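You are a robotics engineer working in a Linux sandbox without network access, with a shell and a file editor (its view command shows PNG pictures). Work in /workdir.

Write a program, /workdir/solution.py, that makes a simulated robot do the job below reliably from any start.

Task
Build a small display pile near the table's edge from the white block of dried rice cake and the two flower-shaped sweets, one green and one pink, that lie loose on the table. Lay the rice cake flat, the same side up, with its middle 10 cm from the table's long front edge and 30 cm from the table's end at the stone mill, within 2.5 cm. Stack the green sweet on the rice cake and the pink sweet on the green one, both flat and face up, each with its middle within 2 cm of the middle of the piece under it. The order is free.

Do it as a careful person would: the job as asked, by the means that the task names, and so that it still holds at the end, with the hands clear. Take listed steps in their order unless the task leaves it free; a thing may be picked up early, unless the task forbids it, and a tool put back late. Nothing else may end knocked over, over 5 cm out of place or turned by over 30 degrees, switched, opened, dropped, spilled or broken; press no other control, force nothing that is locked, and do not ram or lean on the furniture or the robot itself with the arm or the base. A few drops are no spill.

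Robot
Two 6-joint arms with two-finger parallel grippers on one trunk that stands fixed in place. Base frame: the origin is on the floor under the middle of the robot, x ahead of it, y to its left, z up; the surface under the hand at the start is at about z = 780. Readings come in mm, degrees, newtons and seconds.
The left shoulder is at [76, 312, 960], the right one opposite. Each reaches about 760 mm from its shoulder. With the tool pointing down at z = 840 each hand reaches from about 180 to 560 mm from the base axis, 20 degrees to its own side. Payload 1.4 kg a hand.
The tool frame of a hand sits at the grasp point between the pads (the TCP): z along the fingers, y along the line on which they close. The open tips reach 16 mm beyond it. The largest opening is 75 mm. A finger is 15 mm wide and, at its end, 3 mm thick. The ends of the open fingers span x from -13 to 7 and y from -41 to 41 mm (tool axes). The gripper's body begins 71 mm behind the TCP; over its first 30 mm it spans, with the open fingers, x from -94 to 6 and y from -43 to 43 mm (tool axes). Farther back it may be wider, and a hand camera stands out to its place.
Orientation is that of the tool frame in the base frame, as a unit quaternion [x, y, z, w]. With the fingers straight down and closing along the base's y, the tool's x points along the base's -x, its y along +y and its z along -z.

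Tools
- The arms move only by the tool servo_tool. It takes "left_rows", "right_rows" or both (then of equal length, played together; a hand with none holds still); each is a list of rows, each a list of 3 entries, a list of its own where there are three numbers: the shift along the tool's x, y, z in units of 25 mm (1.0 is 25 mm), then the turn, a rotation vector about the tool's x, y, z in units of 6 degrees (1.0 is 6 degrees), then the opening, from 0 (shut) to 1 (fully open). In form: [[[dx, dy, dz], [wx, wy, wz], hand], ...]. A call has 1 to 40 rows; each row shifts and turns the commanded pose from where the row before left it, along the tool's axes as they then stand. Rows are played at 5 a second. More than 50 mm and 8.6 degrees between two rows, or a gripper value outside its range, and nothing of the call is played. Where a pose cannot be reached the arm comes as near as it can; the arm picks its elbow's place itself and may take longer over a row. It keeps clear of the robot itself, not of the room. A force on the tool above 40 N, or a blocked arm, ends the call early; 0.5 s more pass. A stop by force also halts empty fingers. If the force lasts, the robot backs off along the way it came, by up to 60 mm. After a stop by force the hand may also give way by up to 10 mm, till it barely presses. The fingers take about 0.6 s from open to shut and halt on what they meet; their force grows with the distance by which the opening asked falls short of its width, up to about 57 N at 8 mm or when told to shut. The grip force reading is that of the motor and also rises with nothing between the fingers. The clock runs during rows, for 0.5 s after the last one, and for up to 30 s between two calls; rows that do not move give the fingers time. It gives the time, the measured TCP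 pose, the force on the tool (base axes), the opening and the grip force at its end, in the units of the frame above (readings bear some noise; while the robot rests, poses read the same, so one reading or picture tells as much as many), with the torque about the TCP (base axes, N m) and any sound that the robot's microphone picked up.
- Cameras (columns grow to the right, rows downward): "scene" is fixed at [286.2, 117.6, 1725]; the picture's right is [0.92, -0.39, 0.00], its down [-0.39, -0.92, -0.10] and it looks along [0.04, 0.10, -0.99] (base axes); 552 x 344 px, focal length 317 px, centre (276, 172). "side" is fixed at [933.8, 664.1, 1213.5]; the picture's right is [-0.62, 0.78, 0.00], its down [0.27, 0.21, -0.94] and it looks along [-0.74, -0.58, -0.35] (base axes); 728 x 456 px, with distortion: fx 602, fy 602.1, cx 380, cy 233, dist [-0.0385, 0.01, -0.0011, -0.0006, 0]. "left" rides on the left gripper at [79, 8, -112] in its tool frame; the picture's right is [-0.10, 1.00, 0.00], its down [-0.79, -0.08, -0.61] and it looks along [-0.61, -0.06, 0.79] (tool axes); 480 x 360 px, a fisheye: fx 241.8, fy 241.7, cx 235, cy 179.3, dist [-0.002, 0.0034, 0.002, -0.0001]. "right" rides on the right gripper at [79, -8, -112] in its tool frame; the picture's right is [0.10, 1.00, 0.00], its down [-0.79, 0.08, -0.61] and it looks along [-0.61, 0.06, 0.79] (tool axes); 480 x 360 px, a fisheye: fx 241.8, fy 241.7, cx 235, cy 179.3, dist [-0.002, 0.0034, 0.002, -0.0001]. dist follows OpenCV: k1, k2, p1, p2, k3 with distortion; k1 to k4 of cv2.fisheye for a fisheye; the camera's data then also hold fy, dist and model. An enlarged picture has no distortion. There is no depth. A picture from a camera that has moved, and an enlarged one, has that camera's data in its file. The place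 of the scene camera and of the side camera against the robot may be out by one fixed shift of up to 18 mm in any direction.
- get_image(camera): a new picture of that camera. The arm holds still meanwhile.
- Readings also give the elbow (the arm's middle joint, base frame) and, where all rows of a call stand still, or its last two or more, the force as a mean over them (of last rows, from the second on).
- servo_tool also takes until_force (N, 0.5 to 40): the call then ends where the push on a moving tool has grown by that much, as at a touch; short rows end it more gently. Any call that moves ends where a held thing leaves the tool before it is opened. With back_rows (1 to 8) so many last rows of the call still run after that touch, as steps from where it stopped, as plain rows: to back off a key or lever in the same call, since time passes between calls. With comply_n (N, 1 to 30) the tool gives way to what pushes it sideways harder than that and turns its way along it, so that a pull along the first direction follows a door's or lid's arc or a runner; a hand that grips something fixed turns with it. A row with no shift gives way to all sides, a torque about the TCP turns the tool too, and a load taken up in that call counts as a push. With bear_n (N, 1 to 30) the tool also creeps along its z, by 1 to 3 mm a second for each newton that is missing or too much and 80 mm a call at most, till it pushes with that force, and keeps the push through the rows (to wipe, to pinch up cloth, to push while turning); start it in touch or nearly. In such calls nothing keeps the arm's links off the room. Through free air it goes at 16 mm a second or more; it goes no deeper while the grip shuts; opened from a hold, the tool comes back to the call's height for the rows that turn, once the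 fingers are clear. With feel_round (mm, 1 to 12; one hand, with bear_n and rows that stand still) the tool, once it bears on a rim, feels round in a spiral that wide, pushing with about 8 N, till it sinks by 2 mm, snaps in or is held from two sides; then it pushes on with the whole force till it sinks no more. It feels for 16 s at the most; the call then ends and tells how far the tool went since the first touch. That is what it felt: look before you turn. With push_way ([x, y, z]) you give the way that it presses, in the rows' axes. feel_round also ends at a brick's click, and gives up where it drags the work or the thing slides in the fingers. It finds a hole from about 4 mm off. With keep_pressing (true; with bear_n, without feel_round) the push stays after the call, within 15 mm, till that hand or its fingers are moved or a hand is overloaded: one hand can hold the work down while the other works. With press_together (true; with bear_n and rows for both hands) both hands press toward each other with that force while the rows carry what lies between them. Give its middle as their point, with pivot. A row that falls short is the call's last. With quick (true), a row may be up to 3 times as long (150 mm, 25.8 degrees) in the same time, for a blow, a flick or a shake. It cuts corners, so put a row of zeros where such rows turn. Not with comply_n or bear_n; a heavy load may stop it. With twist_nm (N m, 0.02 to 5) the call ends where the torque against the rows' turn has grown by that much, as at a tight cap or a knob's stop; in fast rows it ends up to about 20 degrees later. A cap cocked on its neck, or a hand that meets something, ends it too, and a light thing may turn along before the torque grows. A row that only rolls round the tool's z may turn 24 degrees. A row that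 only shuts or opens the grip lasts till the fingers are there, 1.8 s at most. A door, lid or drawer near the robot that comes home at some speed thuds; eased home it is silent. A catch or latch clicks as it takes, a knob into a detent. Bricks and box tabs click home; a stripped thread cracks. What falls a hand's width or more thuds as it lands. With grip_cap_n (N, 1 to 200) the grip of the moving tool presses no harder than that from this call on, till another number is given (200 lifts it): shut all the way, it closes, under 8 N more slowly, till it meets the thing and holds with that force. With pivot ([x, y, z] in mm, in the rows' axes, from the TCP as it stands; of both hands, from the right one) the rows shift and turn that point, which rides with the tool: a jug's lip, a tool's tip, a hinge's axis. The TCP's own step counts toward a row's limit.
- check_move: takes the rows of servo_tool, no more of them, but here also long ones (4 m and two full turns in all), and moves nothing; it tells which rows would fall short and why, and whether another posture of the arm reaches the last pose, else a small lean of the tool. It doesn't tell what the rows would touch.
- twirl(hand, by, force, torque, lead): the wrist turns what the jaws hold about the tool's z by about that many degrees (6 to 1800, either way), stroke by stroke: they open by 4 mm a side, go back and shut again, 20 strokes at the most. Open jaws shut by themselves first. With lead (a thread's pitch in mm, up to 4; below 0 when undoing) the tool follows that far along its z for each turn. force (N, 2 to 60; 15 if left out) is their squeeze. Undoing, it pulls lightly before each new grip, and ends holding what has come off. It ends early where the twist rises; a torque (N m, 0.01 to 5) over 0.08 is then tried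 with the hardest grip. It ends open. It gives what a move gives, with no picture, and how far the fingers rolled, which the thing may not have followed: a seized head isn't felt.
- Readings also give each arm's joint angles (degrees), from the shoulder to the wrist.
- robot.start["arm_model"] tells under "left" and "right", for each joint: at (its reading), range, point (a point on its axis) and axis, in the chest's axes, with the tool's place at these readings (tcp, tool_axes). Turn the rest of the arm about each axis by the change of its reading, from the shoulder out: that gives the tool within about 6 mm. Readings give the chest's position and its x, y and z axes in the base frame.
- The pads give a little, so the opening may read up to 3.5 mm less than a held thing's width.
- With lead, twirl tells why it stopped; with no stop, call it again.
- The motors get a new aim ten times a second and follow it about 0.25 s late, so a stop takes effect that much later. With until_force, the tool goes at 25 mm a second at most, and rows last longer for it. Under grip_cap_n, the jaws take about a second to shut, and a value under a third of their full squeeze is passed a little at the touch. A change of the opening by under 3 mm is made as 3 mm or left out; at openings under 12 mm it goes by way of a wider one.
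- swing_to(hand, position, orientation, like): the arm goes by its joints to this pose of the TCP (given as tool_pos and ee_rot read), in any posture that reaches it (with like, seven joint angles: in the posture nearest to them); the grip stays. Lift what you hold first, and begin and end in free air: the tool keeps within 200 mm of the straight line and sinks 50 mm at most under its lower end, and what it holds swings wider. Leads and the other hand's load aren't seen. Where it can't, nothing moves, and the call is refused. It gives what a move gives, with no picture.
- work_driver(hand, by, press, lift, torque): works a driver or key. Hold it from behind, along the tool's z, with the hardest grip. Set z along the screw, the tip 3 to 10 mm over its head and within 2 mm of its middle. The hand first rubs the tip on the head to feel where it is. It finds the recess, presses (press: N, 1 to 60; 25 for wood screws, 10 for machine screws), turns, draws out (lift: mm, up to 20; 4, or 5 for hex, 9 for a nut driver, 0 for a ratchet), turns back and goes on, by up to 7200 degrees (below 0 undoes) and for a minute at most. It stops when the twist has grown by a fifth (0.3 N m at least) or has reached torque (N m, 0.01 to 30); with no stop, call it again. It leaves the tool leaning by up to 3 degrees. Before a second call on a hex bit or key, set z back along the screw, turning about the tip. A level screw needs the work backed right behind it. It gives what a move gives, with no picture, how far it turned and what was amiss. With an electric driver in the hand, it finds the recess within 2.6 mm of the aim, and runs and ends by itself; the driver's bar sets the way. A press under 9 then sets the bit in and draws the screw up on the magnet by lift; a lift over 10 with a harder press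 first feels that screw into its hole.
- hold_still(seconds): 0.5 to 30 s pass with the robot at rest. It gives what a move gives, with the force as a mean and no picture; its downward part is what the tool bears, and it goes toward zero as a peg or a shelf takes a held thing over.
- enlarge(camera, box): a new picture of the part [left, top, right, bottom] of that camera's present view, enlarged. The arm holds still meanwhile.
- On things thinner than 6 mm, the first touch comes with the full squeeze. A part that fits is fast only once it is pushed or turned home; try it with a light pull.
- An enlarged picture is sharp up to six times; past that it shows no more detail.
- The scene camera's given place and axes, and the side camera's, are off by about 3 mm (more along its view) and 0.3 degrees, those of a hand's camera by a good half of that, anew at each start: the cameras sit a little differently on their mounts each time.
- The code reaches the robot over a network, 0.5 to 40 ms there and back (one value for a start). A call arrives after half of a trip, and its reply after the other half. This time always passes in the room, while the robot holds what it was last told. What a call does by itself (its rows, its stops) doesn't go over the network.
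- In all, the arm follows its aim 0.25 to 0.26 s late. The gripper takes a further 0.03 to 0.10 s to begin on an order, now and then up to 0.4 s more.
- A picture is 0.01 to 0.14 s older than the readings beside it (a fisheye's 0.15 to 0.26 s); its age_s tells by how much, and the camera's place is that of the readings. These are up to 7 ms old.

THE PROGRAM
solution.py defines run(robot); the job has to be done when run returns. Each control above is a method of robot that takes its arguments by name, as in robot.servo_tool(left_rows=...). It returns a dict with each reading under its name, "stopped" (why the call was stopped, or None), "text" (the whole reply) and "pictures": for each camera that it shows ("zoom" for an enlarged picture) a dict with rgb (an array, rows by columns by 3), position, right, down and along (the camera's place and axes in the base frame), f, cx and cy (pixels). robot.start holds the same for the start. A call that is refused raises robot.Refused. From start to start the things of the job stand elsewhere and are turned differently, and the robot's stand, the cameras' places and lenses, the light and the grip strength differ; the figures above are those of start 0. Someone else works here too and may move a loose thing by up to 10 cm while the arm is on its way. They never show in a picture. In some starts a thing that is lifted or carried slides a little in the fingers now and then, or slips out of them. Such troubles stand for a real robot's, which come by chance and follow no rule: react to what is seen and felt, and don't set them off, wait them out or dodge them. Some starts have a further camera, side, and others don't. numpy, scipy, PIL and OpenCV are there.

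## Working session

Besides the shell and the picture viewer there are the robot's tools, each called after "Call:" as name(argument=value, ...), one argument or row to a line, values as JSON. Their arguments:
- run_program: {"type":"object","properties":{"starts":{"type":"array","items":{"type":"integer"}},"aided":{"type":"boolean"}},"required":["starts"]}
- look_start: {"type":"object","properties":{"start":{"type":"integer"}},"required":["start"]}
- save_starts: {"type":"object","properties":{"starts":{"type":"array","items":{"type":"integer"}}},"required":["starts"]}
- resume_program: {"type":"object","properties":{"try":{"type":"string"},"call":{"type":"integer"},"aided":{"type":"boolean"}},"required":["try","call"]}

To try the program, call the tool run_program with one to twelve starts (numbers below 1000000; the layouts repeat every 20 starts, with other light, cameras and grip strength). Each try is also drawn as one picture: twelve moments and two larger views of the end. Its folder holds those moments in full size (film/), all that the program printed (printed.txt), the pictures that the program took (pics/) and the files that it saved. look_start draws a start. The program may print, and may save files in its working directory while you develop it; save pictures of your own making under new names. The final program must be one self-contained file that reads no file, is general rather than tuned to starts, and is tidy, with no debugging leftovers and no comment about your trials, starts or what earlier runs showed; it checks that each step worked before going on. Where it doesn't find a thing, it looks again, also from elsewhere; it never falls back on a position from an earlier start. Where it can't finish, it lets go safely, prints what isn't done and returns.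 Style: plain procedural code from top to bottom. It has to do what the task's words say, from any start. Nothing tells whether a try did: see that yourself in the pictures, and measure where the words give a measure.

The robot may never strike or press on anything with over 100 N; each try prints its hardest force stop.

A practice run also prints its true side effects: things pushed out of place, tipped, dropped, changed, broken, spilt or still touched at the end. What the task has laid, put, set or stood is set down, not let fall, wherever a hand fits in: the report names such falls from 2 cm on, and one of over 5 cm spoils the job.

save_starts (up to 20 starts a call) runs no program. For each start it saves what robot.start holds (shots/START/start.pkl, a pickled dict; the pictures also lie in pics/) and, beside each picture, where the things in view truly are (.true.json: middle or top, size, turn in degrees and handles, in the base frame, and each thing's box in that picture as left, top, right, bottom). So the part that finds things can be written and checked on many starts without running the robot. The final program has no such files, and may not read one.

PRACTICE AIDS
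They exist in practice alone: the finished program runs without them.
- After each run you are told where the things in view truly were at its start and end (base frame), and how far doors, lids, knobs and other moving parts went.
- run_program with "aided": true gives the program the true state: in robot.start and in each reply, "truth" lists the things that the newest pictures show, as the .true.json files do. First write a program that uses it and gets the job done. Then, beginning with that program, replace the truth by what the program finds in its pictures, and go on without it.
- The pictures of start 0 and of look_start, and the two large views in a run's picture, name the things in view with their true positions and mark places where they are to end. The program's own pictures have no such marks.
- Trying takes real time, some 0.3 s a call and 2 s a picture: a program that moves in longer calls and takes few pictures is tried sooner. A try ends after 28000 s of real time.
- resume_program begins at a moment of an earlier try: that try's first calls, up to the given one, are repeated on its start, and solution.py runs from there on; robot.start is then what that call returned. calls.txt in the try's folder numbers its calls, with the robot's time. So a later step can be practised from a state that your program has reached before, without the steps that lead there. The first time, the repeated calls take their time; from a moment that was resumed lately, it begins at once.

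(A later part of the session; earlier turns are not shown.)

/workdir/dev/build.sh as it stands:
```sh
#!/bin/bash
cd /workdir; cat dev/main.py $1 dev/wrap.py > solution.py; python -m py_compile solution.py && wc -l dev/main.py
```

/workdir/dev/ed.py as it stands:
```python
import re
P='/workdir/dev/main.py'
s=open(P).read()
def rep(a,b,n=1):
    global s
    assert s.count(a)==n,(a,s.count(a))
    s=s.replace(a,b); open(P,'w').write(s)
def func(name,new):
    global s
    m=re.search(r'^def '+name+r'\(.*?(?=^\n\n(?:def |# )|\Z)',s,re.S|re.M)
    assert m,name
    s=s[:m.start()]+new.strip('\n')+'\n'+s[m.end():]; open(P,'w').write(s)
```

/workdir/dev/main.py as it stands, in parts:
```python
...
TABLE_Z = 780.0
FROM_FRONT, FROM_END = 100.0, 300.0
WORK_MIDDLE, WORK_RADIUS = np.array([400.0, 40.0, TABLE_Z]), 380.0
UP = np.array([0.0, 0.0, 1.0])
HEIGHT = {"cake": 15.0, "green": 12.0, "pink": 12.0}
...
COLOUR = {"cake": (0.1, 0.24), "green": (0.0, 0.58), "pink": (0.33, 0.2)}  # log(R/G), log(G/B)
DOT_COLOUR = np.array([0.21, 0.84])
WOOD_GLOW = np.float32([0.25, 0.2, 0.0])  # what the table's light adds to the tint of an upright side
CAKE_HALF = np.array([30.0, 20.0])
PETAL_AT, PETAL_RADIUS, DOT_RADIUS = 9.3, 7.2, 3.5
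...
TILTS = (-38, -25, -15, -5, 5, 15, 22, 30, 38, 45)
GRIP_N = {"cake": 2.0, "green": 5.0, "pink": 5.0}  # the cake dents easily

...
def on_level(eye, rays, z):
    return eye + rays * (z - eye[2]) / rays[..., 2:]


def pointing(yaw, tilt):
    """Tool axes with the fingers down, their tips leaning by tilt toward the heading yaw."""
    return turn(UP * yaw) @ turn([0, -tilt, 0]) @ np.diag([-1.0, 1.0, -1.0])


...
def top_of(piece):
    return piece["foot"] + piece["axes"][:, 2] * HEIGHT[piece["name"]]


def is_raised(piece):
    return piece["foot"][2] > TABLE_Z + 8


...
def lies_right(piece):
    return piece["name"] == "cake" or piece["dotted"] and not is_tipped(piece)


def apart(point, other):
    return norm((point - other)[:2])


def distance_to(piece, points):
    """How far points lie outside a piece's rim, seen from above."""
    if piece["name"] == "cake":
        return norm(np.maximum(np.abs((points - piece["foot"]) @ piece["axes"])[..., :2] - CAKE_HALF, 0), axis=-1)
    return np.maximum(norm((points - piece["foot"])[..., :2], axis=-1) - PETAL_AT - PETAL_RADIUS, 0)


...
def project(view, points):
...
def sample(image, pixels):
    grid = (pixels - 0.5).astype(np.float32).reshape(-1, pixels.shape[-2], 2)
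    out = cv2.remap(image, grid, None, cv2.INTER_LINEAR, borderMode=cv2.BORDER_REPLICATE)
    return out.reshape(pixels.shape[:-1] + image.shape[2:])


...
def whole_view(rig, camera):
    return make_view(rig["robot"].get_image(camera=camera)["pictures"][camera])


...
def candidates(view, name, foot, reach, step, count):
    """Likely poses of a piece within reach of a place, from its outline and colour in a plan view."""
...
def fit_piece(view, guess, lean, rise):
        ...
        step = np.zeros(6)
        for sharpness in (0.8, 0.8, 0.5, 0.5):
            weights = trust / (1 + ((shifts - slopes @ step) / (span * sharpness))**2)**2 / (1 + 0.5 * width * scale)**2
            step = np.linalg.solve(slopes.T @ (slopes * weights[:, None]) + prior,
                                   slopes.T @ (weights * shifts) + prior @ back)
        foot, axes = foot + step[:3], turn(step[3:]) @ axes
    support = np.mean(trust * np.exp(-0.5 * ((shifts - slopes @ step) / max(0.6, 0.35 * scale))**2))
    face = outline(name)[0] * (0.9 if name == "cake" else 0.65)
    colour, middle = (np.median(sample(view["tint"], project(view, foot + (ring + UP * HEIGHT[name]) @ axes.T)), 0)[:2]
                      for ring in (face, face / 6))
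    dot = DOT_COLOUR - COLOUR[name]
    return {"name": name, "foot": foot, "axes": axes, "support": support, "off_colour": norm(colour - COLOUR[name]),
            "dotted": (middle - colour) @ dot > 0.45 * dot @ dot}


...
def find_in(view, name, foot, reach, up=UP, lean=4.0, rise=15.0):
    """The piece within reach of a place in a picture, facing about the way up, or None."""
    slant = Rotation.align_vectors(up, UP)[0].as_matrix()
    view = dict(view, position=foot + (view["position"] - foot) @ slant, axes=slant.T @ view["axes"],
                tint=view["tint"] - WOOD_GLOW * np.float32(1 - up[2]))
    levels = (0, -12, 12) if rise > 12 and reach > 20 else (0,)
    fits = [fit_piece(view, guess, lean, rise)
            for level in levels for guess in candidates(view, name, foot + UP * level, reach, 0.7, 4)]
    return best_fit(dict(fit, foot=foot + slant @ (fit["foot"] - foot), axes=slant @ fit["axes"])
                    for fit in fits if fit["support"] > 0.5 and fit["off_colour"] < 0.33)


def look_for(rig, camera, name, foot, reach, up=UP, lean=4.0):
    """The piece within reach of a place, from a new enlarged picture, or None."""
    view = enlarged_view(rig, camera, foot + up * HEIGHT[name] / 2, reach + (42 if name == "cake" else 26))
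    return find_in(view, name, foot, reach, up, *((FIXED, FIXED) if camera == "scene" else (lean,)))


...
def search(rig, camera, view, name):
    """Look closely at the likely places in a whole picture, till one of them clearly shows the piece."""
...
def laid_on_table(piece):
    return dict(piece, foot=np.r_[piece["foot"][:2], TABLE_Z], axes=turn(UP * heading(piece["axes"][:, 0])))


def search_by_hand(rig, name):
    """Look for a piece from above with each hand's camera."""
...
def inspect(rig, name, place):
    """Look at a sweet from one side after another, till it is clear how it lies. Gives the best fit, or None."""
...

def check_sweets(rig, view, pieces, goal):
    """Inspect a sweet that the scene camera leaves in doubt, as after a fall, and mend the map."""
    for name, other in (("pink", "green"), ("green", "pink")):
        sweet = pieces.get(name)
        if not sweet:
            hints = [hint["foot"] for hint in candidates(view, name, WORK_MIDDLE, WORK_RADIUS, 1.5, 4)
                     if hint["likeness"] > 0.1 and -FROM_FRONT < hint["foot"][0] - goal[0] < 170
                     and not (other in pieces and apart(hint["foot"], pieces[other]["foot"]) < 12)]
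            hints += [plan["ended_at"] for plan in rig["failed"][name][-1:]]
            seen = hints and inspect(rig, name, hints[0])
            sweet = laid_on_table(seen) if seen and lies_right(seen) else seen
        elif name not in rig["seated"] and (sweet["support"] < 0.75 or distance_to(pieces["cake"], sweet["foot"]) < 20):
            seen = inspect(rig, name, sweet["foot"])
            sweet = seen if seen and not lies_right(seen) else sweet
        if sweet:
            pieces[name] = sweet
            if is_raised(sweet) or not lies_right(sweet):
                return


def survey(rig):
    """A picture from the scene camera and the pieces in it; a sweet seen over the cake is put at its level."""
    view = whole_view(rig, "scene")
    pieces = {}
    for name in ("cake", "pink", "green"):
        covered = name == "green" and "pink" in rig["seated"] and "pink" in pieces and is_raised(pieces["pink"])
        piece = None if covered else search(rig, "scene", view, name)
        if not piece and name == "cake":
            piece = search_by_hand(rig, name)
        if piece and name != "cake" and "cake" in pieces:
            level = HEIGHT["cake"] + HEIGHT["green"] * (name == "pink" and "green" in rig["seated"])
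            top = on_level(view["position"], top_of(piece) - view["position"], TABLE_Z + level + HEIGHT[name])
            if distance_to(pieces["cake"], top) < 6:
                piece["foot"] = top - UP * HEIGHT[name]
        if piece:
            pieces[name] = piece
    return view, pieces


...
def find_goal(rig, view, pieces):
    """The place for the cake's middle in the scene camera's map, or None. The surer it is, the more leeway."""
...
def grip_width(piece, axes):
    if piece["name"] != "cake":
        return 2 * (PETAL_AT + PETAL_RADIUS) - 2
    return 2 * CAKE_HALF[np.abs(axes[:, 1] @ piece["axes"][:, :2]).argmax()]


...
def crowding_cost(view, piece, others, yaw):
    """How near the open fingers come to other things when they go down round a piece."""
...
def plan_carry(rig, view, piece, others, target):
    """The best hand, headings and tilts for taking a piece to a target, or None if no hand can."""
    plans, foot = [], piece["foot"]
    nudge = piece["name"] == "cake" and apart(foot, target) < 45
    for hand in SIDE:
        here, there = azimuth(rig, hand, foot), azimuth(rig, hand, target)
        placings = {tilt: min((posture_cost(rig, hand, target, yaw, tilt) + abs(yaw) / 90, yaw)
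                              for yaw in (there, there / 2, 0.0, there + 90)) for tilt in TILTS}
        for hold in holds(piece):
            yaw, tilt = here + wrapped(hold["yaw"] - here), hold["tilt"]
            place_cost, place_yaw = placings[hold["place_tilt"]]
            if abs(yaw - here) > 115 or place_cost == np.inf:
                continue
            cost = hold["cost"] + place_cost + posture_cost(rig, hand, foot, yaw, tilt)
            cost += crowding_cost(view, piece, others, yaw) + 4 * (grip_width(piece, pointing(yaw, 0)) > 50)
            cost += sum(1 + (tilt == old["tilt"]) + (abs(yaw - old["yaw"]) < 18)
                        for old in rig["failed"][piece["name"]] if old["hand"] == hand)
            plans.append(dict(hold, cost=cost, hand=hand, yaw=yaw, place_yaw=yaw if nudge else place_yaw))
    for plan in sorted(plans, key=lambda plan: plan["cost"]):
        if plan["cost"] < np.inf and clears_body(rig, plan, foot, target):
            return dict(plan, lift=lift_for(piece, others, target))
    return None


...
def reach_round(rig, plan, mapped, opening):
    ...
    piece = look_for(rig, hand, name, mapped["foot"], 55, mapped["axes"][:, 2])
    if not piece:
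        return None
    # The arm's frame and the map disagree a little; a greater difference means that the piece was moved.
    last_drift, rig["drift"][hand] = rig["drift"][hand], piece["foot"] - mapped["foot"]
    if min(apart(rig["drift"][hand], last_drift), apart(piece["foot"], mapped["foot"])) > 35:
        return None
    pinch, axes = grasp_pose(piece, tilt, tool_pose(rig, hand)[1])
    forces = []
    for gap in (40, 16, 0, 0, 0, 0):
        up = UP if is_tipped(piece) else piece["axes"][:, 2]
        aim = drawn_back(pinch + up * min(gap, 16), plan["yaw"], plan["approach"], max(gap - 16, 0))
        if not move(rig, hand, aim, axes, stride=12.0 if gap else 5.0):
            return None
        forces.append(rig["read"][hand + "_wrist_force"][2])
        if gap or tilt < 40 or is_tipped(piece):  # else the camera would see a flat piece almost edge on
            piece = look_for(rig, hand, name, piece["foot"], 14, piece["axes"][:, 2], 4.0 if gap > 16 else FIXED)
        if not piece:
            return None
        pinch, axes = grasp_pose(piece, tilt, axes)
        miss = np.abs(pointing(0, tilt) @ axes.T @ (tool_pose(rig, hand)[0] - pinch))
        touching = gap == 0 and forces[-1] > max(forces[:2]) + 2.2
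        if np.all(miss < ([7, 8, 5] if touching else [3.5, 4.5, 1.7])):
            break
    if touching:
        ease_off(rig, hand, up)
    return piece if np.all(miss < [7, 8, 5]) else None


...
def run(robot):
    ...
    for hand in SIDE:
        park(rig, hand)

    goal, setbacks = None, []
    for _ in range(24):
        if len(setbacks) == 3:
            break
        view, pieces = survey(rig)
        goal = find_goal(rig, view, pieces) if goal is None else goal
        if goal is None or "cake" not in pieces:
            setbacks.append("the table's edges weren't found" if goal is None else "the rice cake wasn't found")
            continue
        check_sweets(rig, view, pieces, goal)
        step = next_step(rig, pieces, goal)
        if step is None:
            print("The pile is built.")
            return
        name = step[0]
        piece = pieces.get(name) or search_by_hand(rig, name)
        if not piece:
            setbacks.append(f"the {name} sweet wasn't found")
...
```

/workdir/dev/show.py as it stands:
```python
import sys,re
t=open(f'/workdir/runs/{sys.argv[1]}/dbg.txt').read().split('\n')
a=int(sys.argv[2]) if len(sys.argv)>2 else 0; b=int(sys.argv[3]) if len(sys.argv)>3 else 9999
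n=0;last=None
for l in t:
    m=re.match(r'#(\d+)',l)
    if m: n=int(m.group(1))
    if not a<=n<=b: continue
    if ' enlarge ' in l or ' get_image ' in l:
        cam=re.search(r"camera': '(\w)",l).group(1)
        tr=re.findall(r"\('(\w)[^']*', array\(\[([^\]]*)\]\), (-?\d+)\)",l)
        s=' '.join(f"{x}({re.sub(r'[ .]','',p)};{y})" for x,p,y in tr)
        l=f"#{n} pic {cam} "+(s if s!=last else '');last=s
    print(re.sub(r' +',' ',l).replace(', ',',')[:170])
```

```bash
cd /workdir/dev && python - <<'E'
from ed import *
rep('GRIP_N = {"cake": 2.0, "green": 5.0, "pink": 5.0}','GRIP_N = {"cake": 3.5, "green": 5.0, "pink": 5.0}')
rep('''    colour, middle = (np.median(sample(view["tint"], project(view, foot + (ring + UP * HEIGHT[name]) @ axes.T)), 0)[:2]
                      for ring in (face, face / 6))
    dot = DOT_COLOUR - COLOUR[name]
    return {"name": name, "foot": foot, "axes": axes, "support": support, "off_colour": norm(colour - COLOUR[name]),
            "dotted": (middle - colour) @ dot > 0.45 * dot @ dot}
''','''    colour, middle = (np.median(sample(view["tint"], project(view, foot + (ring + UP * HEIGHT[name]) @ axes.T)), 0)
                      for ring in (face, face / 6))
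    dot = DOT_COLOUR - COLOUR[name]
    return {"name": name, "foot": foot, "axes": axes, "support": support, "shade": max(0, SHADE_BELOW - colour[2]),
            "off_colour": norm(colour[:2] - COLOUR[name]), "dotted": (middle - colour)[:2] @ dot > 0.22 * dot @ dot}
''')
rep('''if fit["support"] > 0.5 and fit["off_colour"] < 0.33)''','''if fit["support"] > 0.5 and fit["off_colour"] < 0.33 + 1.2 * fit["shade"])''')
rep('''CAKE_HALF =''','''SHADE_BELOW = 1.06  # the brightness in the tint under which colours become unsure
CAKE_HALF =''')
rep('''            cost += crowding_cost(view, piece, others, yaw) + 4 * (grip_width(piece, pointing(yaw, 0)) > 50)
''','''            cost += crowding_cost(view, piece, others, yaw)
            if piece["name"] == "cake" and grip_width(piece, pointing(yaw, 0)) < 50:
                cost += 8  # held by its ends it gives more, and so it bears a squeeze better
''')
rep('''    forces = []
    for gap in (40, 16, 0, 0, 0, 0):
''','''    forces, lined_up = [], False
    for gap in (40, 16, 16, 16, 0, 0, 0, 0):
        if gap and lined_up:
            continue
''')
rep('''        touching = gap == 0 and''','''        lined_up = gap == 16 and miss[1] < 4
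        touching = gap == 0 and''')
func('check_sweets','''
def on_pile(rig, view, sweet, cake):
    """A sweet from the scene camera, put at its level on the pile if it shows over the cake."""
    name = sweet["name"]
    level = HEIGHT["cake"] + HEIGHT["green"] * (name == "pink" and "green" in rig["seated"])
    top = on_level(view["position"], top_of(sweet) - view["position"], TABLE_Z + level + HEIGHT[name])
    return dict(sweet, foot=top - UP * HEIGHT[name]) if distance_to(cake, top) < 6 else sweet


def check_sweets(rig, view, pieces, goal):
    """Inspect a sweet that the scene camera leaves in doubt, as after a fall, and mend the map."""
    cake = pieces["cake"]
    for name, other in (("pink", "green"), ("green", "pink")):
        sweet = pieces.get(name)
        if not sweet:
            hints = [hint["foot"] for hint in candidates(view, name, WORK_MIDDLE, WORK_RADIUS, 1.5, 4)
                     if hint["likeness"] > 0.1 and -FROM_FRONT < hint["foot"][0] - goal[0] < 170
                     and not (other in pieces and apart(hint["foot"], pieces[other]["foot"]) < 12)]
            hints += [plan["ended_at"] for plan in rig["failed"][name][-1:]]
            sweet = hints and inspect(rig, name, hints[0])
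            if sweet and lies_right(sweet):
                sweet = laid_on_table(sweet)
                mapped = look_for(rig, "scene", name, sweet["foot"], 35)
                sweet = on_pile(rig, view, dict(mapped, dotted=True), cake) if mapped else sweet
        elif name not in rig["seated"] and (sweet["support"] < 0.75 or distance_to(cake, sweet["foot"]) < 20):
            seen = inspect(rig, name, sweet["foot"])
            sweet = seen if seen and not lies_right(seen) else sweet
        if sweet:
            pieces[name] = sweet
            if is_raised(sweet) or not lies_right(sweet):
                return
''')
func('survey','''
def survey(rig):
    """A picture from the scene camera and the pieces in it."""
    view = whole_view(rig, "scene")
    cake = search(rig, "scene", view, "cake") or search_by_hand(rig, "cake")
    if not cake:
        return view, {}
    pieces = {"cake": cake}
    for name in ("pink", "green"):
        sweet = search(rig, "scene", view, name)
        if sweet:
            pieces[name] = on_pile(rig, view, sweet, cake)
            if name == "pink" and name in rig["seated"] and is_raised(pieces[name]):
                break
    return view, pieces
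''')
rep('''        goal = find_goal(rig, view, pieces) if goal is None else goal
        if goal is None or "cake" not in pieces:
            setbacks.append("the table's edges weren't found" if goal is None else "the rice cake wasn't found")
            continue
''','''        if pieces and goal is None:
            goal = find_goal(rig, view, pieces)
        if not pieces or goal is None:
            setbacks.append("the table's edges weren't found" if pieces else "the rice cake wasn't found")
            continue
''')
E
./build.sh; sed -n '/^def run/,$p' main.py
```

```text
957 dev/main.py
def run(robot):
    rig = {"robot": robot, "read": robot.start, "seated": set(), "cake_moves": 0, "leeway": 0,
           "opening": {hand: FULL_OPENING for hand in SIDE},
           "drift": {hand: np.zeros(3) for hand in SIDE}, "failed": {name: [] for name in HEIGHT},
           "lenses": {camera: make_view(robot.start["pictures"][camera]) for camera in ("scene", *SIDE)}}
    for hand in SIDE:
        pinch, axes = tool_pose(rig, hand)
        lens = rig["lenses"][hand]
        lens["position"], lens["axes"] = (lens["position"] - pinch) @ axes, axes.T @ lens["axes"]
    for hand in SIDE:
        park(rig, hand)

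    goal, setbacks = None, []
    for _ in range(24):
        if len(setbacks) == 3:
            break
        view, pieces = survey(rig)
        if pieces and goal is None:
            goal = find_goal(rig, view, pieces)
        if not pieces or goal is None:
            setbacks.append("the table's edges weren't found" if pieces else "the rice cake wasn't found")
            continue
        check_sweets(rig, view, pieces, goal)
        step = next_step(rig, pieces, goal)
        if step is None:
            print("The pile is built.")
            return
        name = step[0]
        piece = pieces.get(name) or search_by_hand(rig, name)
        if not piece:
            setbacks.append(f"the {name} sweet wasn't found")
        elif not take_step(rig, view, dict(pieces, **{name: piece}), goal, *step):
            setbacks.append(f"no hand reaches the {name} piece")
    print("The pile isn't finished:", setbacks[-1] if setbacks else "the pieces didn't stay where they were put")
```

Call:
run_program(
  starts=[708,710,712,713,714,715,716,717,718,719,725,740],
  aided=true,
)

```text
start 708: the program ran to its end; ended at 192 s after 167 calls; force stops 0; side effects: none; picture: runs/030_start708/film.png
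truly, at the start (base frame, mm): dried rice cake middle [293.0, 203.0, 787.0], turned -71.0 degrees; table front strip top [360.0, 380.0, 780.0], turned -90.0 degrees; pressed sugar sweet middle [427.0, 69.0, 786.0], turned 169.0 degrees; pressed sugar sweet middle [279.0, 2.0, 786.0], turned -119.0 degrees; teaspoon middle [515.0, 180.0, 787.0], turned -84.0 degrees; wooden paddle middle [525.0, 382.0, 784.0], turned -86.0 degrees; kitchen timer dial middle [610.0, 290.0, 828.0], turned to 0.0 degrees (shut 0.0, open 355.0); tin lid middle [580.0, -70.0, 859.0], turned -98.0 degrees; kitchen timer middle [610.0, 290.0, 797.0], turned -90.0 degrees; soybean tin middle [580.0, -70.0, 822.0], turned -98.0 degrees; tin lid middle [605.0, 460.0, 859.0], turned -98.0 degrees; induction plate heat dial middle [689.0, 140.0, 817.0], turned to 210.0 degrees (shut 210.0, open 0.0); tin lid middle [580.0, -280.0, 859.0], turned -98.0 degrees; matcha tin middle [605.0, 460.0, 822.0], turned -98.0 degrees; soybean flour tin middle [580.0, -280.0, 822.0], turned -98.0 degrees
truly, at the end (base frame, mm): dried rice cake middle [321.0, -62.0, 787.0], turned -147.0 degrees; table front strip top [360.0, 380.0, 780.0], turned -90.0 degrees; pressed sugar sweet middle [320.0, -61.0, 801.0], turned 162.0 degrees; pressed sugar sweet middle [322.0, -62.0, 814.0], turned -158.0 degrees; tin lid middle [605.0, 460.0, 859.0], turned -98.0 degrees; kitchen scale tare button middle [582.0, 561.0, 799.0], slid to -0.0 (shut 0.0, open 2.0); wooden paddle middle [525.0, 382.0, 784.0], turned -86.0 degrees; matcha tin middle [605.0, 460.0, 822.0], turned -98.0 degrees; tin lid middle [580.0, -280.0, 859.0], turned -98.0 degrees; soybean flour tin middle [580.0, -280.0, 822.0], turned -98.0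 degrees
truly, parts that move: kitchen timer dial turns from 0 (shut) to 355 (open) degrees: 0 at the start, 0 to 0 on the way, 0 at the end; induction plate heat dial turns from 210 (shut) to 0 (open) degrees: 210 at the start, 210 to 210 on the way, 210 at the end; kitchen scale tare button slides from 0 (shut) to 2 (open) mm: -0 at the start, -0 to -0 on the way, -0 at the end
249 lines; The pile is built.

start 710: the program ran to its end; ended at 141 s after 122 calls; force stops 0; side effects: none; picture: runs/030_start710/film.png
truly, at the start (base frame, mm): dried rice cake middle [260.0, 99.0, 787.0], turned -34.0 degrees; table front strip top [360.0, 330.0, 780.0], turned -90.0 degrees; pressed sugar sweet middle [375.0, -5.0, 786.0], turned 86.0 degrees; pressed sugar sweet middle [248.0, 20.0, 786.0], turned 172.0 degrees; tin lid middle [580.0, -120.0, 859.0], turned -98.0 degrees; teaspoon middle [515.0, 130.0, 787.0], turned -84.0 degrees; soybean tin middle [580.0, -120.0, 822.0], turned -98.0 degrees; wooden paddle middle [525.0, 332.0, 784.0], turned -86.0 degrees; tin lid middle [580.0, -330.0, 859.0], turned -98.0 degrees; kitchen timer dial middle [610.0, 240.0, 828.0], turned to 0.0 degrees (shut 0.0, open 355.0); soybean flour tin middle [580.0, -330.0, 822.0], turned -98.0 degrees; kitchen timer middle [610.0, 240.0, 797.0], turned -90.0 degrees; induction plate heat dial middle [689.0, 90.0, 817.0], turned to 210.0 degrees (shut 210.0, open 0.0); tin lid middle [605.0, 410.0, 859.0], turned -98.0 degrees; small dish middle [708.0, -230.0, 792.0], turned -90.0 degrees; matcha tin middle [605.0, 410.0, 822.0], turned -98.0 degrees
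truly, at the end (base frame, mm): dried rice cake middle [310.0, -114.0, 787.0], turned -73.0 degrees; table front strip top [360.0, 330.0, 780.0], turned -90.0 degrees; pressed sugar sweet middle [312.0, -111.0, 801.0], turned 53.0 degrees; pressed sugar sweet middle [310.0, -112.0, 814.0], turned 161.0 degrees; kitchen scale tare button middle [582.0, 510.0, 799.0], slid to -0.0 (shut 0.0, open 2.0); tin lid middle [605.0, 410.0, 859.0], turned -98.0 degrees; tin lid middle [580.0, -330.0, 859.0], turned -98.0 degrees; matcha tin middle [605.0, 410.0, 822.0], turned -98.0 degrees; wooden paddle middle [525.0, 332.0, 784.0], turned -86.0 degrees; soybean flour tin middle [580.0, -330.0, 822.0], turned -98.0 degrees; kitchen scale middle [665.0, 570.0, 789.0], turned -87.0 degrees
truly, parts that move: kitchen timer dial turns from 0 (shut) to 355 (open) degrees: 0 at the start, 0 to 0 on the way, 0 at the end; induction plate heat dial turns from 210 (shut) to 0 (open) degrees: 210 at the start, 210 to 210 on the way, 210 at the end; kitchen scale tare button slides from 0 (shut) to 2 (open) mm: -0 at the start, -0 to -0 on the way, -0 at the end
188 lines; The pile is built.

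start 712: the program ran to its end; ended at 230 s after 199 calls; force stops 0; side effects: none; picture: runs/030_start712/film.png
truly, at the start (base frame, mm): dried rice cake middle [419.0, 202.0, 787.0], turned -102.0 degrees; table front strip top [410.0, 330.0, 780.0], turned -90.0 degrees; pressed sugar sweet middle [533.0, 2.0, 786.0], turned 68.0 degrees; pressed sugar sweet middle [386.0, 6.0, 786.0], turned -39.0 degrees; tin lid middle [630.0, -120.0, 859.0], turned -98.0 degrees; soybean tin middle [630.0, -120.0, 822.0], turned -98.0 degrees; teaspoon middle [565.0, 130.0, 787.0], turned -84.0 degrees; tin lid middle [630.0, -330.0, 859.0], turned -98.0 degrees; wooden paddle middle [575.0, 332.0, 784.0], turned -86.0 degrees; soybean flour tin middle [630.0, -330.0, 822.0], turned -98.0 degrees; tin lid middle [655.0, 410.0, 859.0], turned -98.0 degrees; kitchen scale tare button middle [632.0, 511.0, 799.0], slid to -0.0 (shut 0.0, open 2.0); matcha tin middle [655.0, 410.0, 822.0], turned -98.0 degrees
truly, at the end (base frame, mm): dried rice cake middle [372.0, -125.0, 787.0], turned -146.0 degrees; table front strip top [410.0, 330.0, 780.0], turned -90.0 degrees; pressed sugar sweet middle [373.0, -124.0, 801.0], turned 51.0 degrees; pressed sugar sweet middle [371.0, -127.0, 814.0], turned -57.0 degrees; kitchen scale tare button middle [632.0, 511.0, 799.0], slid to -0.0 (shut 0.0, open 2.0); tin lid middle [655.0, 410.0, 859.0], turned -98.0 degrees; tin lid middle [630.0, -330.0, 859.0], turned -98.0 degrees; wooden paddle middle [575.0, 332.0, 784.0], turned -86.0 degrees; matcha tin middle [655.0, 410.0, 822.0], turned -98.0 degrees; soybean flour tin middle [630.0, -330.0, 822.0], turned -98.0 degrees
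truly, parts that move: kitchen scale tare button slides from 0 (shut) to 2 (open) mm: -0 at the start, -0 to -0 on the way, -0 at the end; kitchen timer dial turns from 0 (shut) to 355 (open) degrees: 0 at the start, 0 to 0 on the way, 0 at the end; induction plate heat dial turns from 210 (shut) to 0 (open) degrees: 210 at the start, 210 to 210 on the way, 210 at the end
291 lines; The pile is built.

start 713: the program ran to its end; ended at 232 s after 198 calls; force stops 0; side effects: none; picture: runs/030_start713/film.png
truly, at the start (base frame, mm): dried rice cake middle [420.0, 22.0, 787.0], turned 16.0 degrees; table front strip top [410.0, 330.0, 780.0], turned -90.0 degrees; pressed sugar sweet middle [500.0, -92.0, 786.0], turned -4.0 degrees; pressed sugar sweet middle [334.0, -57.0, 786.0], turned 100.0 degrees; tin lid middle [630.0, -120.0, 859.0], turned -98.0 degrees; soybean tin middle [630.0, -120.0, 822.0], turned -98.0 degrees; tin lid middle [630.0, -330.0, 859.0], turned -98.0 degrees; soybean flour tin middle [630.0, -330.0, 822.0], turned -98.0 degrees; teaspoon middle [565.0, 130.0, 787.0], turned -84.0 degrees; small dish middle [758.0, -230.0, 792.0], turned -90.0 degrees; wooden paddle middle [575.0, 332.0, 784.0], turned -86.0 degrees
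truly, at the end (base frame, mm): dried rice cake middle [369.0, -118.0, 787.0], turned -75.0 degrees; table front strip top [410.0, 330.0, 780.0], turned -90.0 degrees; pressed sugar sweet middle [375.0, -114.0, 801.0], turned -23.0 degrees; pressed sugar sweet middle [373.0, -114.0, 814.0], turned 50.0 degrees; kitchen scale tare button middle [632.0, 510.0, 799.0], slid to -0.0 (shut 0.0, open 2.0); tin lid middle [630.0, -330.0, 859.0], turned -98.0 degrees; tin lid middle [655.0, 410.0, 859.0], turned -98.0 degrees; wooden paddle middle [575.0, 332.0, 784.0], turned -86.0 degrees; soybean flour tin middle [630.0, -330.0, 822.0], turned -98.0 degrees; matcha tin middle [655.0, 410.0, 822.0], turned -98.0 degrees
truly, parts that move: kitchen scale tare button slides from 0 (shut) to 2 (open) mm: -0 at the start, -0 to -0 on the way, -0 at the end; induction plate heat dial turns from 210 (shut) to 0 (open) degrees: 210 at the start, 210 to 210 on the way, 210 at the end; kitchen timer dial turns from 0 (shut) to 355 (open) degrees: 0 at the start, 0 to 0 on the way, 0 at the end
292 lines; The pile is built.

start 714: the program ran to its end; ended at 262 s after 275 calls; force stops 0; side effects: none; picture: runs/030_start714/film.png
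truly, at the start (base frame, mm): dried rice cake middle [316.0, 127.0, 787.0], turned 131.0 degrees; table front strip top [410.0, 280.0, 780.0], turned -90.0 degrees; pressed sugar sweet middle [510.0, -32.0, 786.0], turned 97.0 degrees; pressed sugar sweet middle [361.0, 27.0, 786.0], turned 79.0 degrees; tin lid middle [630.0, -170.0, 859.0], turned -98.0 degrees; teaspoon middle [565.0, 80.0, 787.0], turned -84.0 degrees; soybean tin middle [630.0, -170.0, 822.0], turned -98.0 degrees; wooden paddle middle [575.0, 282.0, 784.0], turned -86.0 degrees; tin lid middle [630.0, -380.0, 859.0], turned -98.0 degrees; soybean flour tin middle [630.0, -380.0, 822.0], turned -98.0 degrees; kitchen timer dial middle [660.0, 190.0, 828.0], turned to 0.0 degrees (shut 0.0, open 355.0); kitchen timer middle [660.0, 190.0, 797.0], turned -90.0 degrees; tin lid middle [655.0, 360.0, 859.0], turned -98.0 degrees; matcha tin middle [655.0, 360.0, 822.0], turned -98.0 degrees
truly, at the end (base frame, mm): dried rice cake middle [373.0, -174.0, 787.0], turned 100.0 degrees; table front strip top [410.0, 280.0, 780.0], turned -90.0 degrees; pressed sugar sweet middle [377.0, -174.0, 801.0], turned 82.0 degrees; pressed sugar sweet middle [379.0, -173.0, 814.0], turned 47.0 degrees; tin lid middle [630.0, -380.0, 859.0], turned -98.0 degrees; kitchen scale tare button middle [632.0, 460.0, 799.0], slid to -0.0 (shut 0.0, open 2.0); soybean flour tin middle [630.0, -380.0, 822.0], turned -98.0 degrees; tin lid middle [655.0, 360.0, 859.0], turned -98.0 degrees; matcha tin middle [655.0, 360.0, 822.0], turned -98.0 degrees; wooden paddle middle [575.0, 282.0, 784.0], turned -86.0 degrees
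truly, parts that move: kitchen timer dial turns from 0 (shut) to 355 (open) degrees: 0 at the start, 0 to 0 on the way, 0 at the end; kitchen scale tare button slides from 0 (shut) to 2 (open) mm: -0 at the start, -0 to -0 on the way, -0 at the end; induction plate heat dial turns from 210 (shut) to 0 (open) degrees: 210 at the start, 210 to 210 on the way, 210 at the end
453 lines; The pile isn't finished: the green sweet wasn't found

start 715: the program ran to its end; ended at 161 s after 145 calls; force stops 0; side effects: none; picture: runs/030_start715/film.png
truly, at the start (base frame, mm): dried rice cake middle [407.0, 151.0, 787.0], turned 59.0 degrees; table front strip top [360.0, 330.0, 780.0], turned -90.0 degrees; pressed sugar sweet middle [467.0, -80.0, 786.0], turned 37.0 degrees; pressed sugar sweet middle [269.0, 16.0, 786.0], turned -159.0 degrees; teaspoon middle [515.0, 130.0, 787.0], turned -84.0 degrees; tin lid middle [580.0, -120.0, 859.0], turned -98.0 degrees; wooden paddle middle [525.0, 332.0, 784.0], turned -86.0 degrees; soybean tin middle [580.0, -120.0, 822.0], turned -98.0 degrees; kitchen timer dial middle [610.0, 240.0, 828.0], turned to 0.0 degrees (shut 0.0, open 355.0); kitchen timer middle [610.0, 240.0, 797.0], turned -90.0 degrees; tin lid middle [580.0, -330.0, 859.0], turned -98.0 degrees; tin lid middle [605.0, 410.0, 859.0], turned -98.0 degrees; soybean flour tin middle [580.0, -330.0, 822.0], turned -98.0 degrees; induction plate heat dial middle [689.0, 90.0, 817.0], turned to 210.0 degrees (shut 210.0, open 0.0)
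truly, at the end (base frame, mm): dried rice cake middle [322.0, -108.0, 787.0], turned 31.0 degrees; table front strip top [360.0, 330.0, 780.0], turned -90.0 degrees; pressed sugar sweet middle [326.0, -106.0, 801.0], turned 16.0 degrees; pressed sugar sweet middle [326.0, -106.0, 814.0], turned 161.0 degrees; kitchen scale tare button middle [582.0, 510.0, 799.0], slid to -0.0 (shut 0.0, open 2.0); tin lid middle [580.0, -330.0, 859.0], turned -98.0 degrees; tin lid middle [605.0, 410.0, 859.0], turned -98.0 degrees; soybean flour tin middle [580.0, -330.0, 822.0], turned -98.0 degrees; matcha tin middle [605.0, 410.0, 822.0], turned -98.0 degrees; wooden paddle middle [525.0, 332.0, 784.0], turned -86.0 degrees; kitchen scale middle [665.0, 570.0, 789.0], turned -87.0 degrees
truly, parts that move: kitchen timer dial turns from 0 (shut) to 355 (open) degrees: 0 at the start, 0 to 0 on the way, 0 at the end; induction plate heat dial turns from 210 (shut) to 0 (open) degrees: 210 at the start, 210 to 210 on the way, 210 at the end; kitchen scale tare button slides from 0 (shut) to 2 (open) mm: -0 at the start, -0 to -0 on the way, -0 at the end
222 lines; The pile is built.

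start 716: the program ran to its end; ended at 168 s after 149 calls; force stops 0; side effects: none; picture: runs/030_start716/film.png
truly, at the start (base frame, mm): dried rice cake middle [403.0, 211.0, 787.0], turned 133.0 degrees; table front strip top [460.0, 330.0, 780.0], turned -90.0 degrees; pressed sugar sweet middle [472.0, 80.0, 786.0], turned 56.0 degrees; pressed sugar sweet middle [415.0, 99.0, 786.0], turned -119.0 degrees; teaspoon middle [615.0, 130.0, 787.0], turned -84.0 degrees; wooden paddle middle [625.0, 332.0, 784.0], turned -86.0 degrees; tin lid middle [680.0, -120.0, 859.0], turned -98.0 degrees; soybean tin middle [680.0, -120.0, 822.0], turned -98.0 degrees; kitchen timer dial middle [710.0, 240.0, 828.0], turned to 0.0 degrees (shut 0.0, open 355.0); kitchen timer middle [710.0, 240.0, 797.0], turned -90.0 degrees; tin lid middle [705.0, 410.0, 859.0], turned -98.0 degrees; tin lid middle [680.0, -330.0, 859.0], turned -98.0 degrees; matcha tin middle [705.0, 410.0, 822.0], turned -98.0 degrees
truly, at the end (base frame, mm): dried rice cake middle [427.0, -104.0, 787.0], turned 41.0 degrees; table front strip top [460.0, 330.0, 780.0], turned -90.0 degrees; pressed sugar sweet middle [424.0, -104.0, 801.0], turned 15.0 degrees; pressed sugar sweet middle [427.0, -101.0, 814.0], turned -169.0 degrees
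truly, parts that move: kitchen timer dial turns from 0 (shut) to 355 (open) degrees: 0 at the start, 0 to 0 on the way, 0 at the end; kitchen scale tare button slides from 0 (shut) to 2 (open) mm: -0 at the start, -0 to -0 on the way, -0 at the end; induction plate heat dial turns from 210 (shut) to 0 (open) degrees: 210 at the start, 210 to 210 on the way, 210 at the end
227 lines; The pile is built.

start 717: the program ran to its end; ended at 207 s after 182 calls; force stops 0; side effects: none; picture: runs/030_start717/film.png
truly, at the start (base frame, mm): dried rice cake middle [257.0, 144.0, 787.0], turned -81.0 degrees; table front strip top [360.0, 280.0, 780.0], turned -90.0 degrees; pressed sugar sweet middle [419.0, -1.0, 786.0], turned 132.0 degrees; pressed sugar sweet middle [277.0, 58.0, 786.0], turned -104.0 degrees; teaspoon middle [515.0, 80.0, 787.0], turned -84.0 degrees; tin lid middle [580.0, -170.0, 859.0], turned -98.0 degrees; wooden paddle middle [525.0, 282.0, 784.0], turned -86.0 degrees; soybean tin middle [580.0, -170.0, 822.0], turned -98.0 degrees; kitchen timer dial middle [610.0, 190.0, 828.0], turned to 0.0 degrees (shut 0.0, open 355.0); kitchen timer middle [610.0, 190.0, 797.0], turned -90.0 degrees; tin lid middle [605.0, 360.0, 859.0], turned -98.0 degrees; tin lid middle [580.0, -380.0, 859.0], turned -98.0 degrees; induction plate heat dial middle [689.0, 40.0, 817.0], turned to 210.0 degrees (shut 210.0, open 0.0); matcha tin middle [605.0, 360.0, 822.0], turned -98.0 degrees; soybean flour tin middle [580.0, -380.0, 822.0], turned -98.0 degrees
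truly, at the end (base frame, mm): dried rice cake middle [316.0, -168.0, 787.0], turned -77.0 degrees; table front strip top [360.0, 280.0, 780.0], turned -90.0 degrees; pressed sugar sweet middle [317.0, -165.0, 801.0], turned 121.0 degrees; pressed sugar sweet middle [316.0, -167.0, 814.0], turned -131.0 degrees; tin lid middle [580.0, -380.0, 859.0], turned -98.0 degrees; kitchen scale tare button middle [582.0, 460.0, 799.0], slid to -0.0 (shut 0.0, open 2.0); soybean flour tin middle [580.0, -380.0, 822.0], turned -98.0 degrees; tin lid middle [605.0, 360.0, 859.0], turned -98.0 degrees; matcha tin middle [605.0, 360.0, 822.0], turned -98.0 degrees; wooden paddle middle [525.0, 282.0, 784.0], turned -86.0 degrees; kitchen scale middle [665.0, 520.0, 789.0], turned -87.0 degrees
truly, parts that move: kitchen timer dial turns from 0 (shut) to 355 (open) degrees: 0 at the start, 0 to 0 on the way, 0 at the end; induction plate heat dial turns from 210 (shut) to 0 (open) degrees: 210 at the start, 210 to 210 on the way, 210 at the end; kitchen scale tare button slides from 0 (shut) to 2 (open) mm: -0 at the start, -0 to -0 on the way, -0 at the end
283 lines; The pile is built.

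start 718: the program ran to its end; ended at 236 s after 198 calls; force stops 0; side effects: none; picture: runs/030_start718/film.png
truly, at the start (base frame, mm): dried rice cake middle [386.0, 186.0, 787.0], turned -26.0 degrees; table front strip top [410.0, 330.0, 780.0], turned -90.0 degrees; pressed sugar sweet middle [426.0, 95.0, 786.0], turned 137.0 degrees; pressed sugar sweet middle [301.0, 87.0, 786.0], turned -114.0 degrees; teaspoon middle [565.0, 130.0, 787.0], turned -84.0 degrees; wooden paddle middle [575.0, 332.0, 784.0], turned -86.0 degrees; tin lid middle [630.0, -120.0, 859.0], turned -98.0 degrees; kitchen timer dial middle [660.0, 240.0, 828.0], turned to 0.0 degrees (shut 0.0, open 355.0); soybean tin middle [630.0, -120.0, 822.0], turned -98.0 degrees; kitchen timer middle [660.0, 240.0, 797.0], turned -90.0 degrees; tin lid middle [655.0, 410.0, 859.0], turned -98.0 degrees; matcha tin middle [655.0, 410.0, 822.0], turned -98.0 degrees; tin lid middle [630.0, -330.0, 859.0], turned -98.0 degrees; soybean flour tin middle [630.0, -330.0, 822.0], turned -98.0 degrees; induction plate heat dial middle [739.0, 90.0, 817.0], turned to 210.0 degrees (shut 210.0, open 0.0)
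truly, at the end (base frame, mm): dried rice cake middle [368.0, -113.0, 787.0], turned -143.0 degrees; table front strip top [410.0, 330.0, 780.0], turned -90.0 degrees; pressed sugar sweet middle [371.0, -114.0, 801.0], turned 128.0 degrees; pressed sugar sweet middle [369.0, -116.0, 814.0], turned -161.0 degrees; kitchen scale tare button middle [632.0, 511.0, 799.0], slid to -0.0 (shut 0.0, open 2.0); tin lid middle [655.0, 410.0, 859.0], turned -98.0 degrees; tin lid middle [630.0, -330.0, 859.0], turned -98.0 degrees; wooden paddle middle [575.0, 332.0, 784.0], turned -86.0 degrees; matcha tin middle [655.0, 410.0, 822.0], turned -98.0 degrees; soybean flour tin middle [630.0, -330.0, 822.0], turned -98.0 degrees
truly, parts that move: kitchen timer dial turns from 0 (shut) to 355 (open) degrees: 0 at the start, 0 to 0 on the way, 0 at the end; induction plate heat dial turns from 210 (shut) to 0 (open) degrees: 210 at the start, 210 to 210 on the way, 210 at the end; kitchen scale tare button slides from 0 (shut) to 2 (open) mm: -0 at the start, -0 to -0 on the way, -0 at the end
287 lines; The pile is built.

start 719: the program ran to its end; ended at 150 s after 124 calls; force stops 0; side effects: none; picture: runs/030_start719/film.png
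truly, at the start (base frame, mm): dried rice cake middle [321.0, 224.0, 787.0], turned 19.0 degrees; table front strip top [410.0, 380.0, 780.0], turned -90.0 degrees; pressed sugar sweet middle [396.0, 31.0, 786.0], turned -105.0 degrees; pressed sugar sweet middle [316.0, 4.0, 786.0], turned -121.0 degrees; teaspoon middle [565.0, 180.0, 787.0], turned -84.0 degrees; tin lid middle [630.0, -70.0, 859.0], turned -98.0 degrees; soybean tin middle [630.0, -70.0, 822.0], turned -98.0 degrees; wooden paddle middle [575.0, 382.0, 784.0], turned -86.0 degrees; kitchen timer dial middle [660.0, 290.0, 828.0], turned to 0.0 degrees (shut 0.0, open 355.0); kitchen timer middle [660.0, 290.0, 797.0], turned -90.0 degrees; tin lid middle [630.0, -280.0, 859.0], turned -98.0 degrees; soybean flour tin middle [630.0, -280.0, 822.0], turned -98.0 degrees; induction plate heat dial middle [739.0, 140.0, 817.0], turned to 210.0 degrees (shut 210.0, open 0.0); tin lid middle [655.0, 460.0, 859.0], turned -98.0 degrees; matcha tin middle [655.0, 460.0, 822.0], turned -98.0 degrees
truly, at the end (base frame, mm): dried rice cake middle [370.0, -63.0, 787.0], turned 38.0 degrees; table front strip top [410.0, 380.0, 780.0], turned -90.0 degrees; pressed sugar sweet middle [370.0, -64.0, 801.0], turned -121.0 degrees; pressed sugar sweet middle [369.0, -63.0, 814.0], turned -161.0 degrees; wooden paddle middle [575.0, 382.0, 784.0], turned -86.0 degrees; tin lid middle [655.0, 460.0, 859.0], turned -98.0 degrees; kitchen scale tare button middle [632.0, 560.0, 799.0], slid to -0.0 (shut 0.0, open 2.0); tin lid middle [630.0, -280.0, 859.0], turned -98.0 degrees
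truly, parts that move: kitchen timer dial turns from 0 (shut) to 355 (open) degrees: 0 at the start, 0 to 0 on the way, 0 at the end; induction plate heat dial turns from 210 (shut) to 0 (open) degrees: 210 at the start, 210 to 210 on the way, 210 at the end; kitchen scale tare button slides from 0 (shut) to 2 (open) mm: -0 at the start, -0 to -0 on the way, -0 at the end
192 lines; The pile is built.

start 725: the program ran to its end; ended at 198 s after 169 calls; force stops 0; side effects: none; picture: runs/030_start725/film.png
truly, at the start (base frame, mm): dried rice cake middle [317.0, 81.0, 787.0], turned -128.0 degrees; table front strip top [360.0, 280.0, 780.0], turned -90.0 degrees; pressed sugar sweet middle [418.0, 31.0, 786.0], turned -58.0 degrees; pressed sugar sweet middle [387.0, -108.0, 786.0], turned 152.0 degrees; tin lid middle [580.0, -170.0, 859.0], turned -98.0 degrees; soybean tin middle [580.0, -170.0, 822.0], turned -98.0 degrees; tin lid middle [580.0, -380.0, 859.0], turned -98.0 degrees; teaspoon middle [515.0, 80.0, 787.0], turned -84.0 degrees; soybean flour tin middle [580.0, -380.0, 822.0], turned -98.0 degrees; wooden paddle middle [525.0, 282.0, 784.0], turned -86.0 degrees; small dish middle [708.0, -280.0, 792.0], turned -90.0 degrees; kitchen timer dial middle [610.0, 190.0, 828.0], turned to 0.0 degrees (shut 0.0, open 355.0); induction plate heat dial middle [689.0, 40.0, 817.0], turned to 210.0 degrees (shut 210.0, open 0.0); kitchen timer middle [610.0, 190.0, 797.0], turned -90.0 degrees
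truly, at the end (base frame, mm): dried rice cake middle [324.0, -163.0, 787.0], turned -78.0 degrees; table front strip top [360.0, 280.0, 780.0], turned -90.0 degrees; pressed sugar sweet middle [322.0, -164.0, 801.0], turned -95.0 degrees; pressed sugar sweet middle [321.0, -162.0, 814.0], turned 120.0 degrees; tin lid middle [580.0, -380.0, 859.0], turned -98.0 degrees; kitchen scale tare button middle [582.0, 460.0, 799.0], slid to -0.0 (shut 0.0, open 2.0); soybean flour tin middle [580.0, -380.0, 822.0], turned -98.0 degrees; tin lid middle [605.0, 360.0, 859.0], turned -98.0 degrees; matcha tin middle [605.0, 360.0, 822.0], turned -98.0 degrees; wooden paddle middle [525.0, 282.0, 784.0], turned -86.0 degrees; kitchen scale middle [665.0, 520.0, 789.0], turned -87.0 degrees
truly, parts that move: kitchen timer dial turns from 0 (shut) to 355 (open) degrees: 0 at the start, 0 to 0 on the way, 0 at the end; induction plate heat dial turns from 210 (shut) to 0 (open) degrees: 210 at the start, 210 to 210 on the way, 210 at the end; kitchen scale tare button slides from 0 (shut) to 2 (open) mm: -0 at the start, -0 to -0 on the way, -0 at the end
255 lines; The pile is built.

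start 740: the program ran to its end; ended at 428 s after 341 calls; force stops 0; side effects: none; picture: runs/030_start740/film.png
truly, at the start (base frame, mm): dried rice cake middle [491.0, 127.0, 787.0], turned 112.0 degrees; table front strip top [460.0, 380.0, 780.0], turned -90.0 degrees; pressed sugar sweet middle [529.0, -61.0, 786.0], turned 80.0 degrees; pressed sugar sweet middle [505.0, 36.0, 786.0], turned 40.0 degrees; wooden paddle middle [625.0, 382.0, 784.0], turned -86.0 degrees; tin lid middle [705.0, 460.0, 859.0], turned -98.0 degrees; matcha tin middle [705.0, 460.0, 822.0], turned -98.0 degrees; tin lid middle [680.0, -70.0, 859.0], turned -98.0 degrees; tin lid middle [680.0, -280.0, 859.0], turned -98.0 degrees; soybean tin middle [680.0, -70.0, 822.0], turned -98.0 degrees; soybean flour tin middle [680.0, -280.0, 822.0], turned -98.0 degrees
truly, at the end (base frame, mm): dried rice cake middle [423.0, -72.0, 787.0], turned 44.0 degrees; table front strip top [460.0, 380.0, 780.0], turned -90.0 degrees; pressed sugar sweet middle [424.0, -69.0, 801.0], turned 52.0 degrees; pressed sugar sweet middle [427.0, -70.0, 814.0], turned -97.0 degrees; wooden paddle middle [625.0, 382.0, 784.0], turned -86.0 degrees; tin lid middle [705.0, 460.0, 859.0], turned -98.0 degrees
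truly, parts that move: kitchen timer dial turns from 0 (shut) to 355 (open) degrees: 0 at the start, 0 to 0 on the way, 0 at the end; induction plate heat dial turns from 210 (shut) to 0 (open) degrees: 210 at the start, 210 to 210 on the way, 210 at the end
501 lines; The pile is built.
```

```bash
cd /workdir; python dev/score.py 030 | cut -c1-420
```

```text
708 cake:l15 cake:l15 green:l15 pink:r15 None 
710 cake:r15 green:r15 pink:r15 None 
712 cake:l22!R! cake:l22 cake:l22 green:r30 pink:r15 None 
713 pink*:l15 cake:l22!R! cake:r15 green:r15 pink:r15 None 
714 cake:r22 green:r22 pink:r15 green green green 
715 EBH cake:l15 green:r15 pink:r15 None 
716 EBH cake:l30 green:r30 pink:r22 None 
717 EBH cake:r22!R! cake:l22!R! cake:r15 green:r15 pink:r15 None 
718 EBH cake:l22 cake:l22 green:l22 pink:r15 None 
719 cake:l15!R! cake:l22 green:l15 pink:r15 None 
725 cake:l22!R! cake:r15 cake:r15 green:r15 pink:r15 None 
740 EBH cake:l22!R! cake:l22 cake:l22 green:r22 pink:l22!B! [I up[-3.3_-2.6]s0.84] pink*:l45>-38T [I up[37.9_42.9]s0.72] pink*:l5>45T pink:r22 None {'stopped in row 6 (left hand): the held thing left '}
```

```bash
cd /workdir && python dev/show.py 030_start714 100 150 | cut -c1-170 | sed -n '/well_seated/,$p' | head -50; python dev/err.py 030
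```

```text
 > well_seated True
 > carry True
#124 t142.8 r rows4 [ 358.6 -183.5 945. ] F[0.7,-0.7,-1.2] w52.4 g0.1 j[21,10,0,101,57,90,1] 
#125 t145.5 r rows11 [ 284.4 -518.5 1003.7] F[-2.0,2.0,-1.0] w74.5 g0.1 j[-45,19,0,77,84,89,-1] 
#126 pic s 
#127 pic s 
 > find_in cake [ 383.7 -164.2 780. ] up[-0.1 -0. ] yaw101 s0.75 c0.10 d0
#128 pic s 
 > find_in None
#129 pic s 
 > find_in None
#130 pic s 
 > find_in None
#131 pic s 
 > find_in None
#132 pic s 
 > find_in None
#133 pic s 
 > find_in None
#134 pic s 
 > find_in green [579.6 45.5 780. ] up[0. 0.] yaw34 s0.52 c0.32 d0
#135 pic s 
 > find_in None
#136 pic s 
 > find_in None
#137 pic s 
 > find_in None
#138 pic s 
 > find_in None
#139 pic s 
 > find_in None
 > next_step [green,[ 383.7 -164.2 795. ],cake]
#140 t153.4 r rows13 [ 329.2 -132.2 959.2] F[-4.2,-3.0,-1.5] w74.5 g0.1 j[30,20,0,86,74,90,15] 
#141 pic r 
#142 pic r 
 > find_in None
#143 pic r 
 > find_in None
#144 pic r 
 > find_in None
#145 pic r 
 > find_in None
#146 pic r 
 > find_in None
#147 pic r 
 > find_in None
#148 t159.0 r rows10 [ 279.5 -517.5 1004.5] F[-2.9,3.6,-2.6] w74.5 g0.2 j[-45,18,0,78,83,90,1] 
#149 t162.1 l rows13 [327.7 128.8 961.8] F[-3.8,2.0,-1.9] w74.9 g0.1 j[30,19,0,86,74,90,15] 
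#150 pic l 
030 708     goal err [-1.7 -0.1] placed [[-19.0, -2.0], [3.0, 8.0]]
030 710     goal err [-2.7 -0.7] placed [[-7.0, 7.0]]
030 712     goal err [-1. -1.] placed [[11.0, 8.0], [3.0, -4.0]]
030 713     goal err [ 0.4 -0.6] placed [[-0.0, -1.0], [-1.0, 3.0]]
030 714     goal err [-1.9  0.9] placed [[5.0, -5.0]]
030 715 EBH goal err [-0.5  5.9] placed [[3.0, 6.0]]
030 716 EBH goal err [ 0.5 14.3] placed [[6.0, 2.0]]
030 717 EBH goal err [-0.9  0.1] placed [[-3.0, 2.0]]
030 718 EBH goal err [0.7 1.4] placed [[-16.0, -3.0], [-3.0, 6.0]]
030 719     goal err [-0.4  0.1] placed [[0.0, 7.0]]
030 725     goal err [-1.1 -0.3] placed [[-12.0, 8.0], [5.0, 7.0]]
030 740 EBH goal err [-1.   2.3] placed [[12.0, 7.0], [4.0, -4.0]]
```

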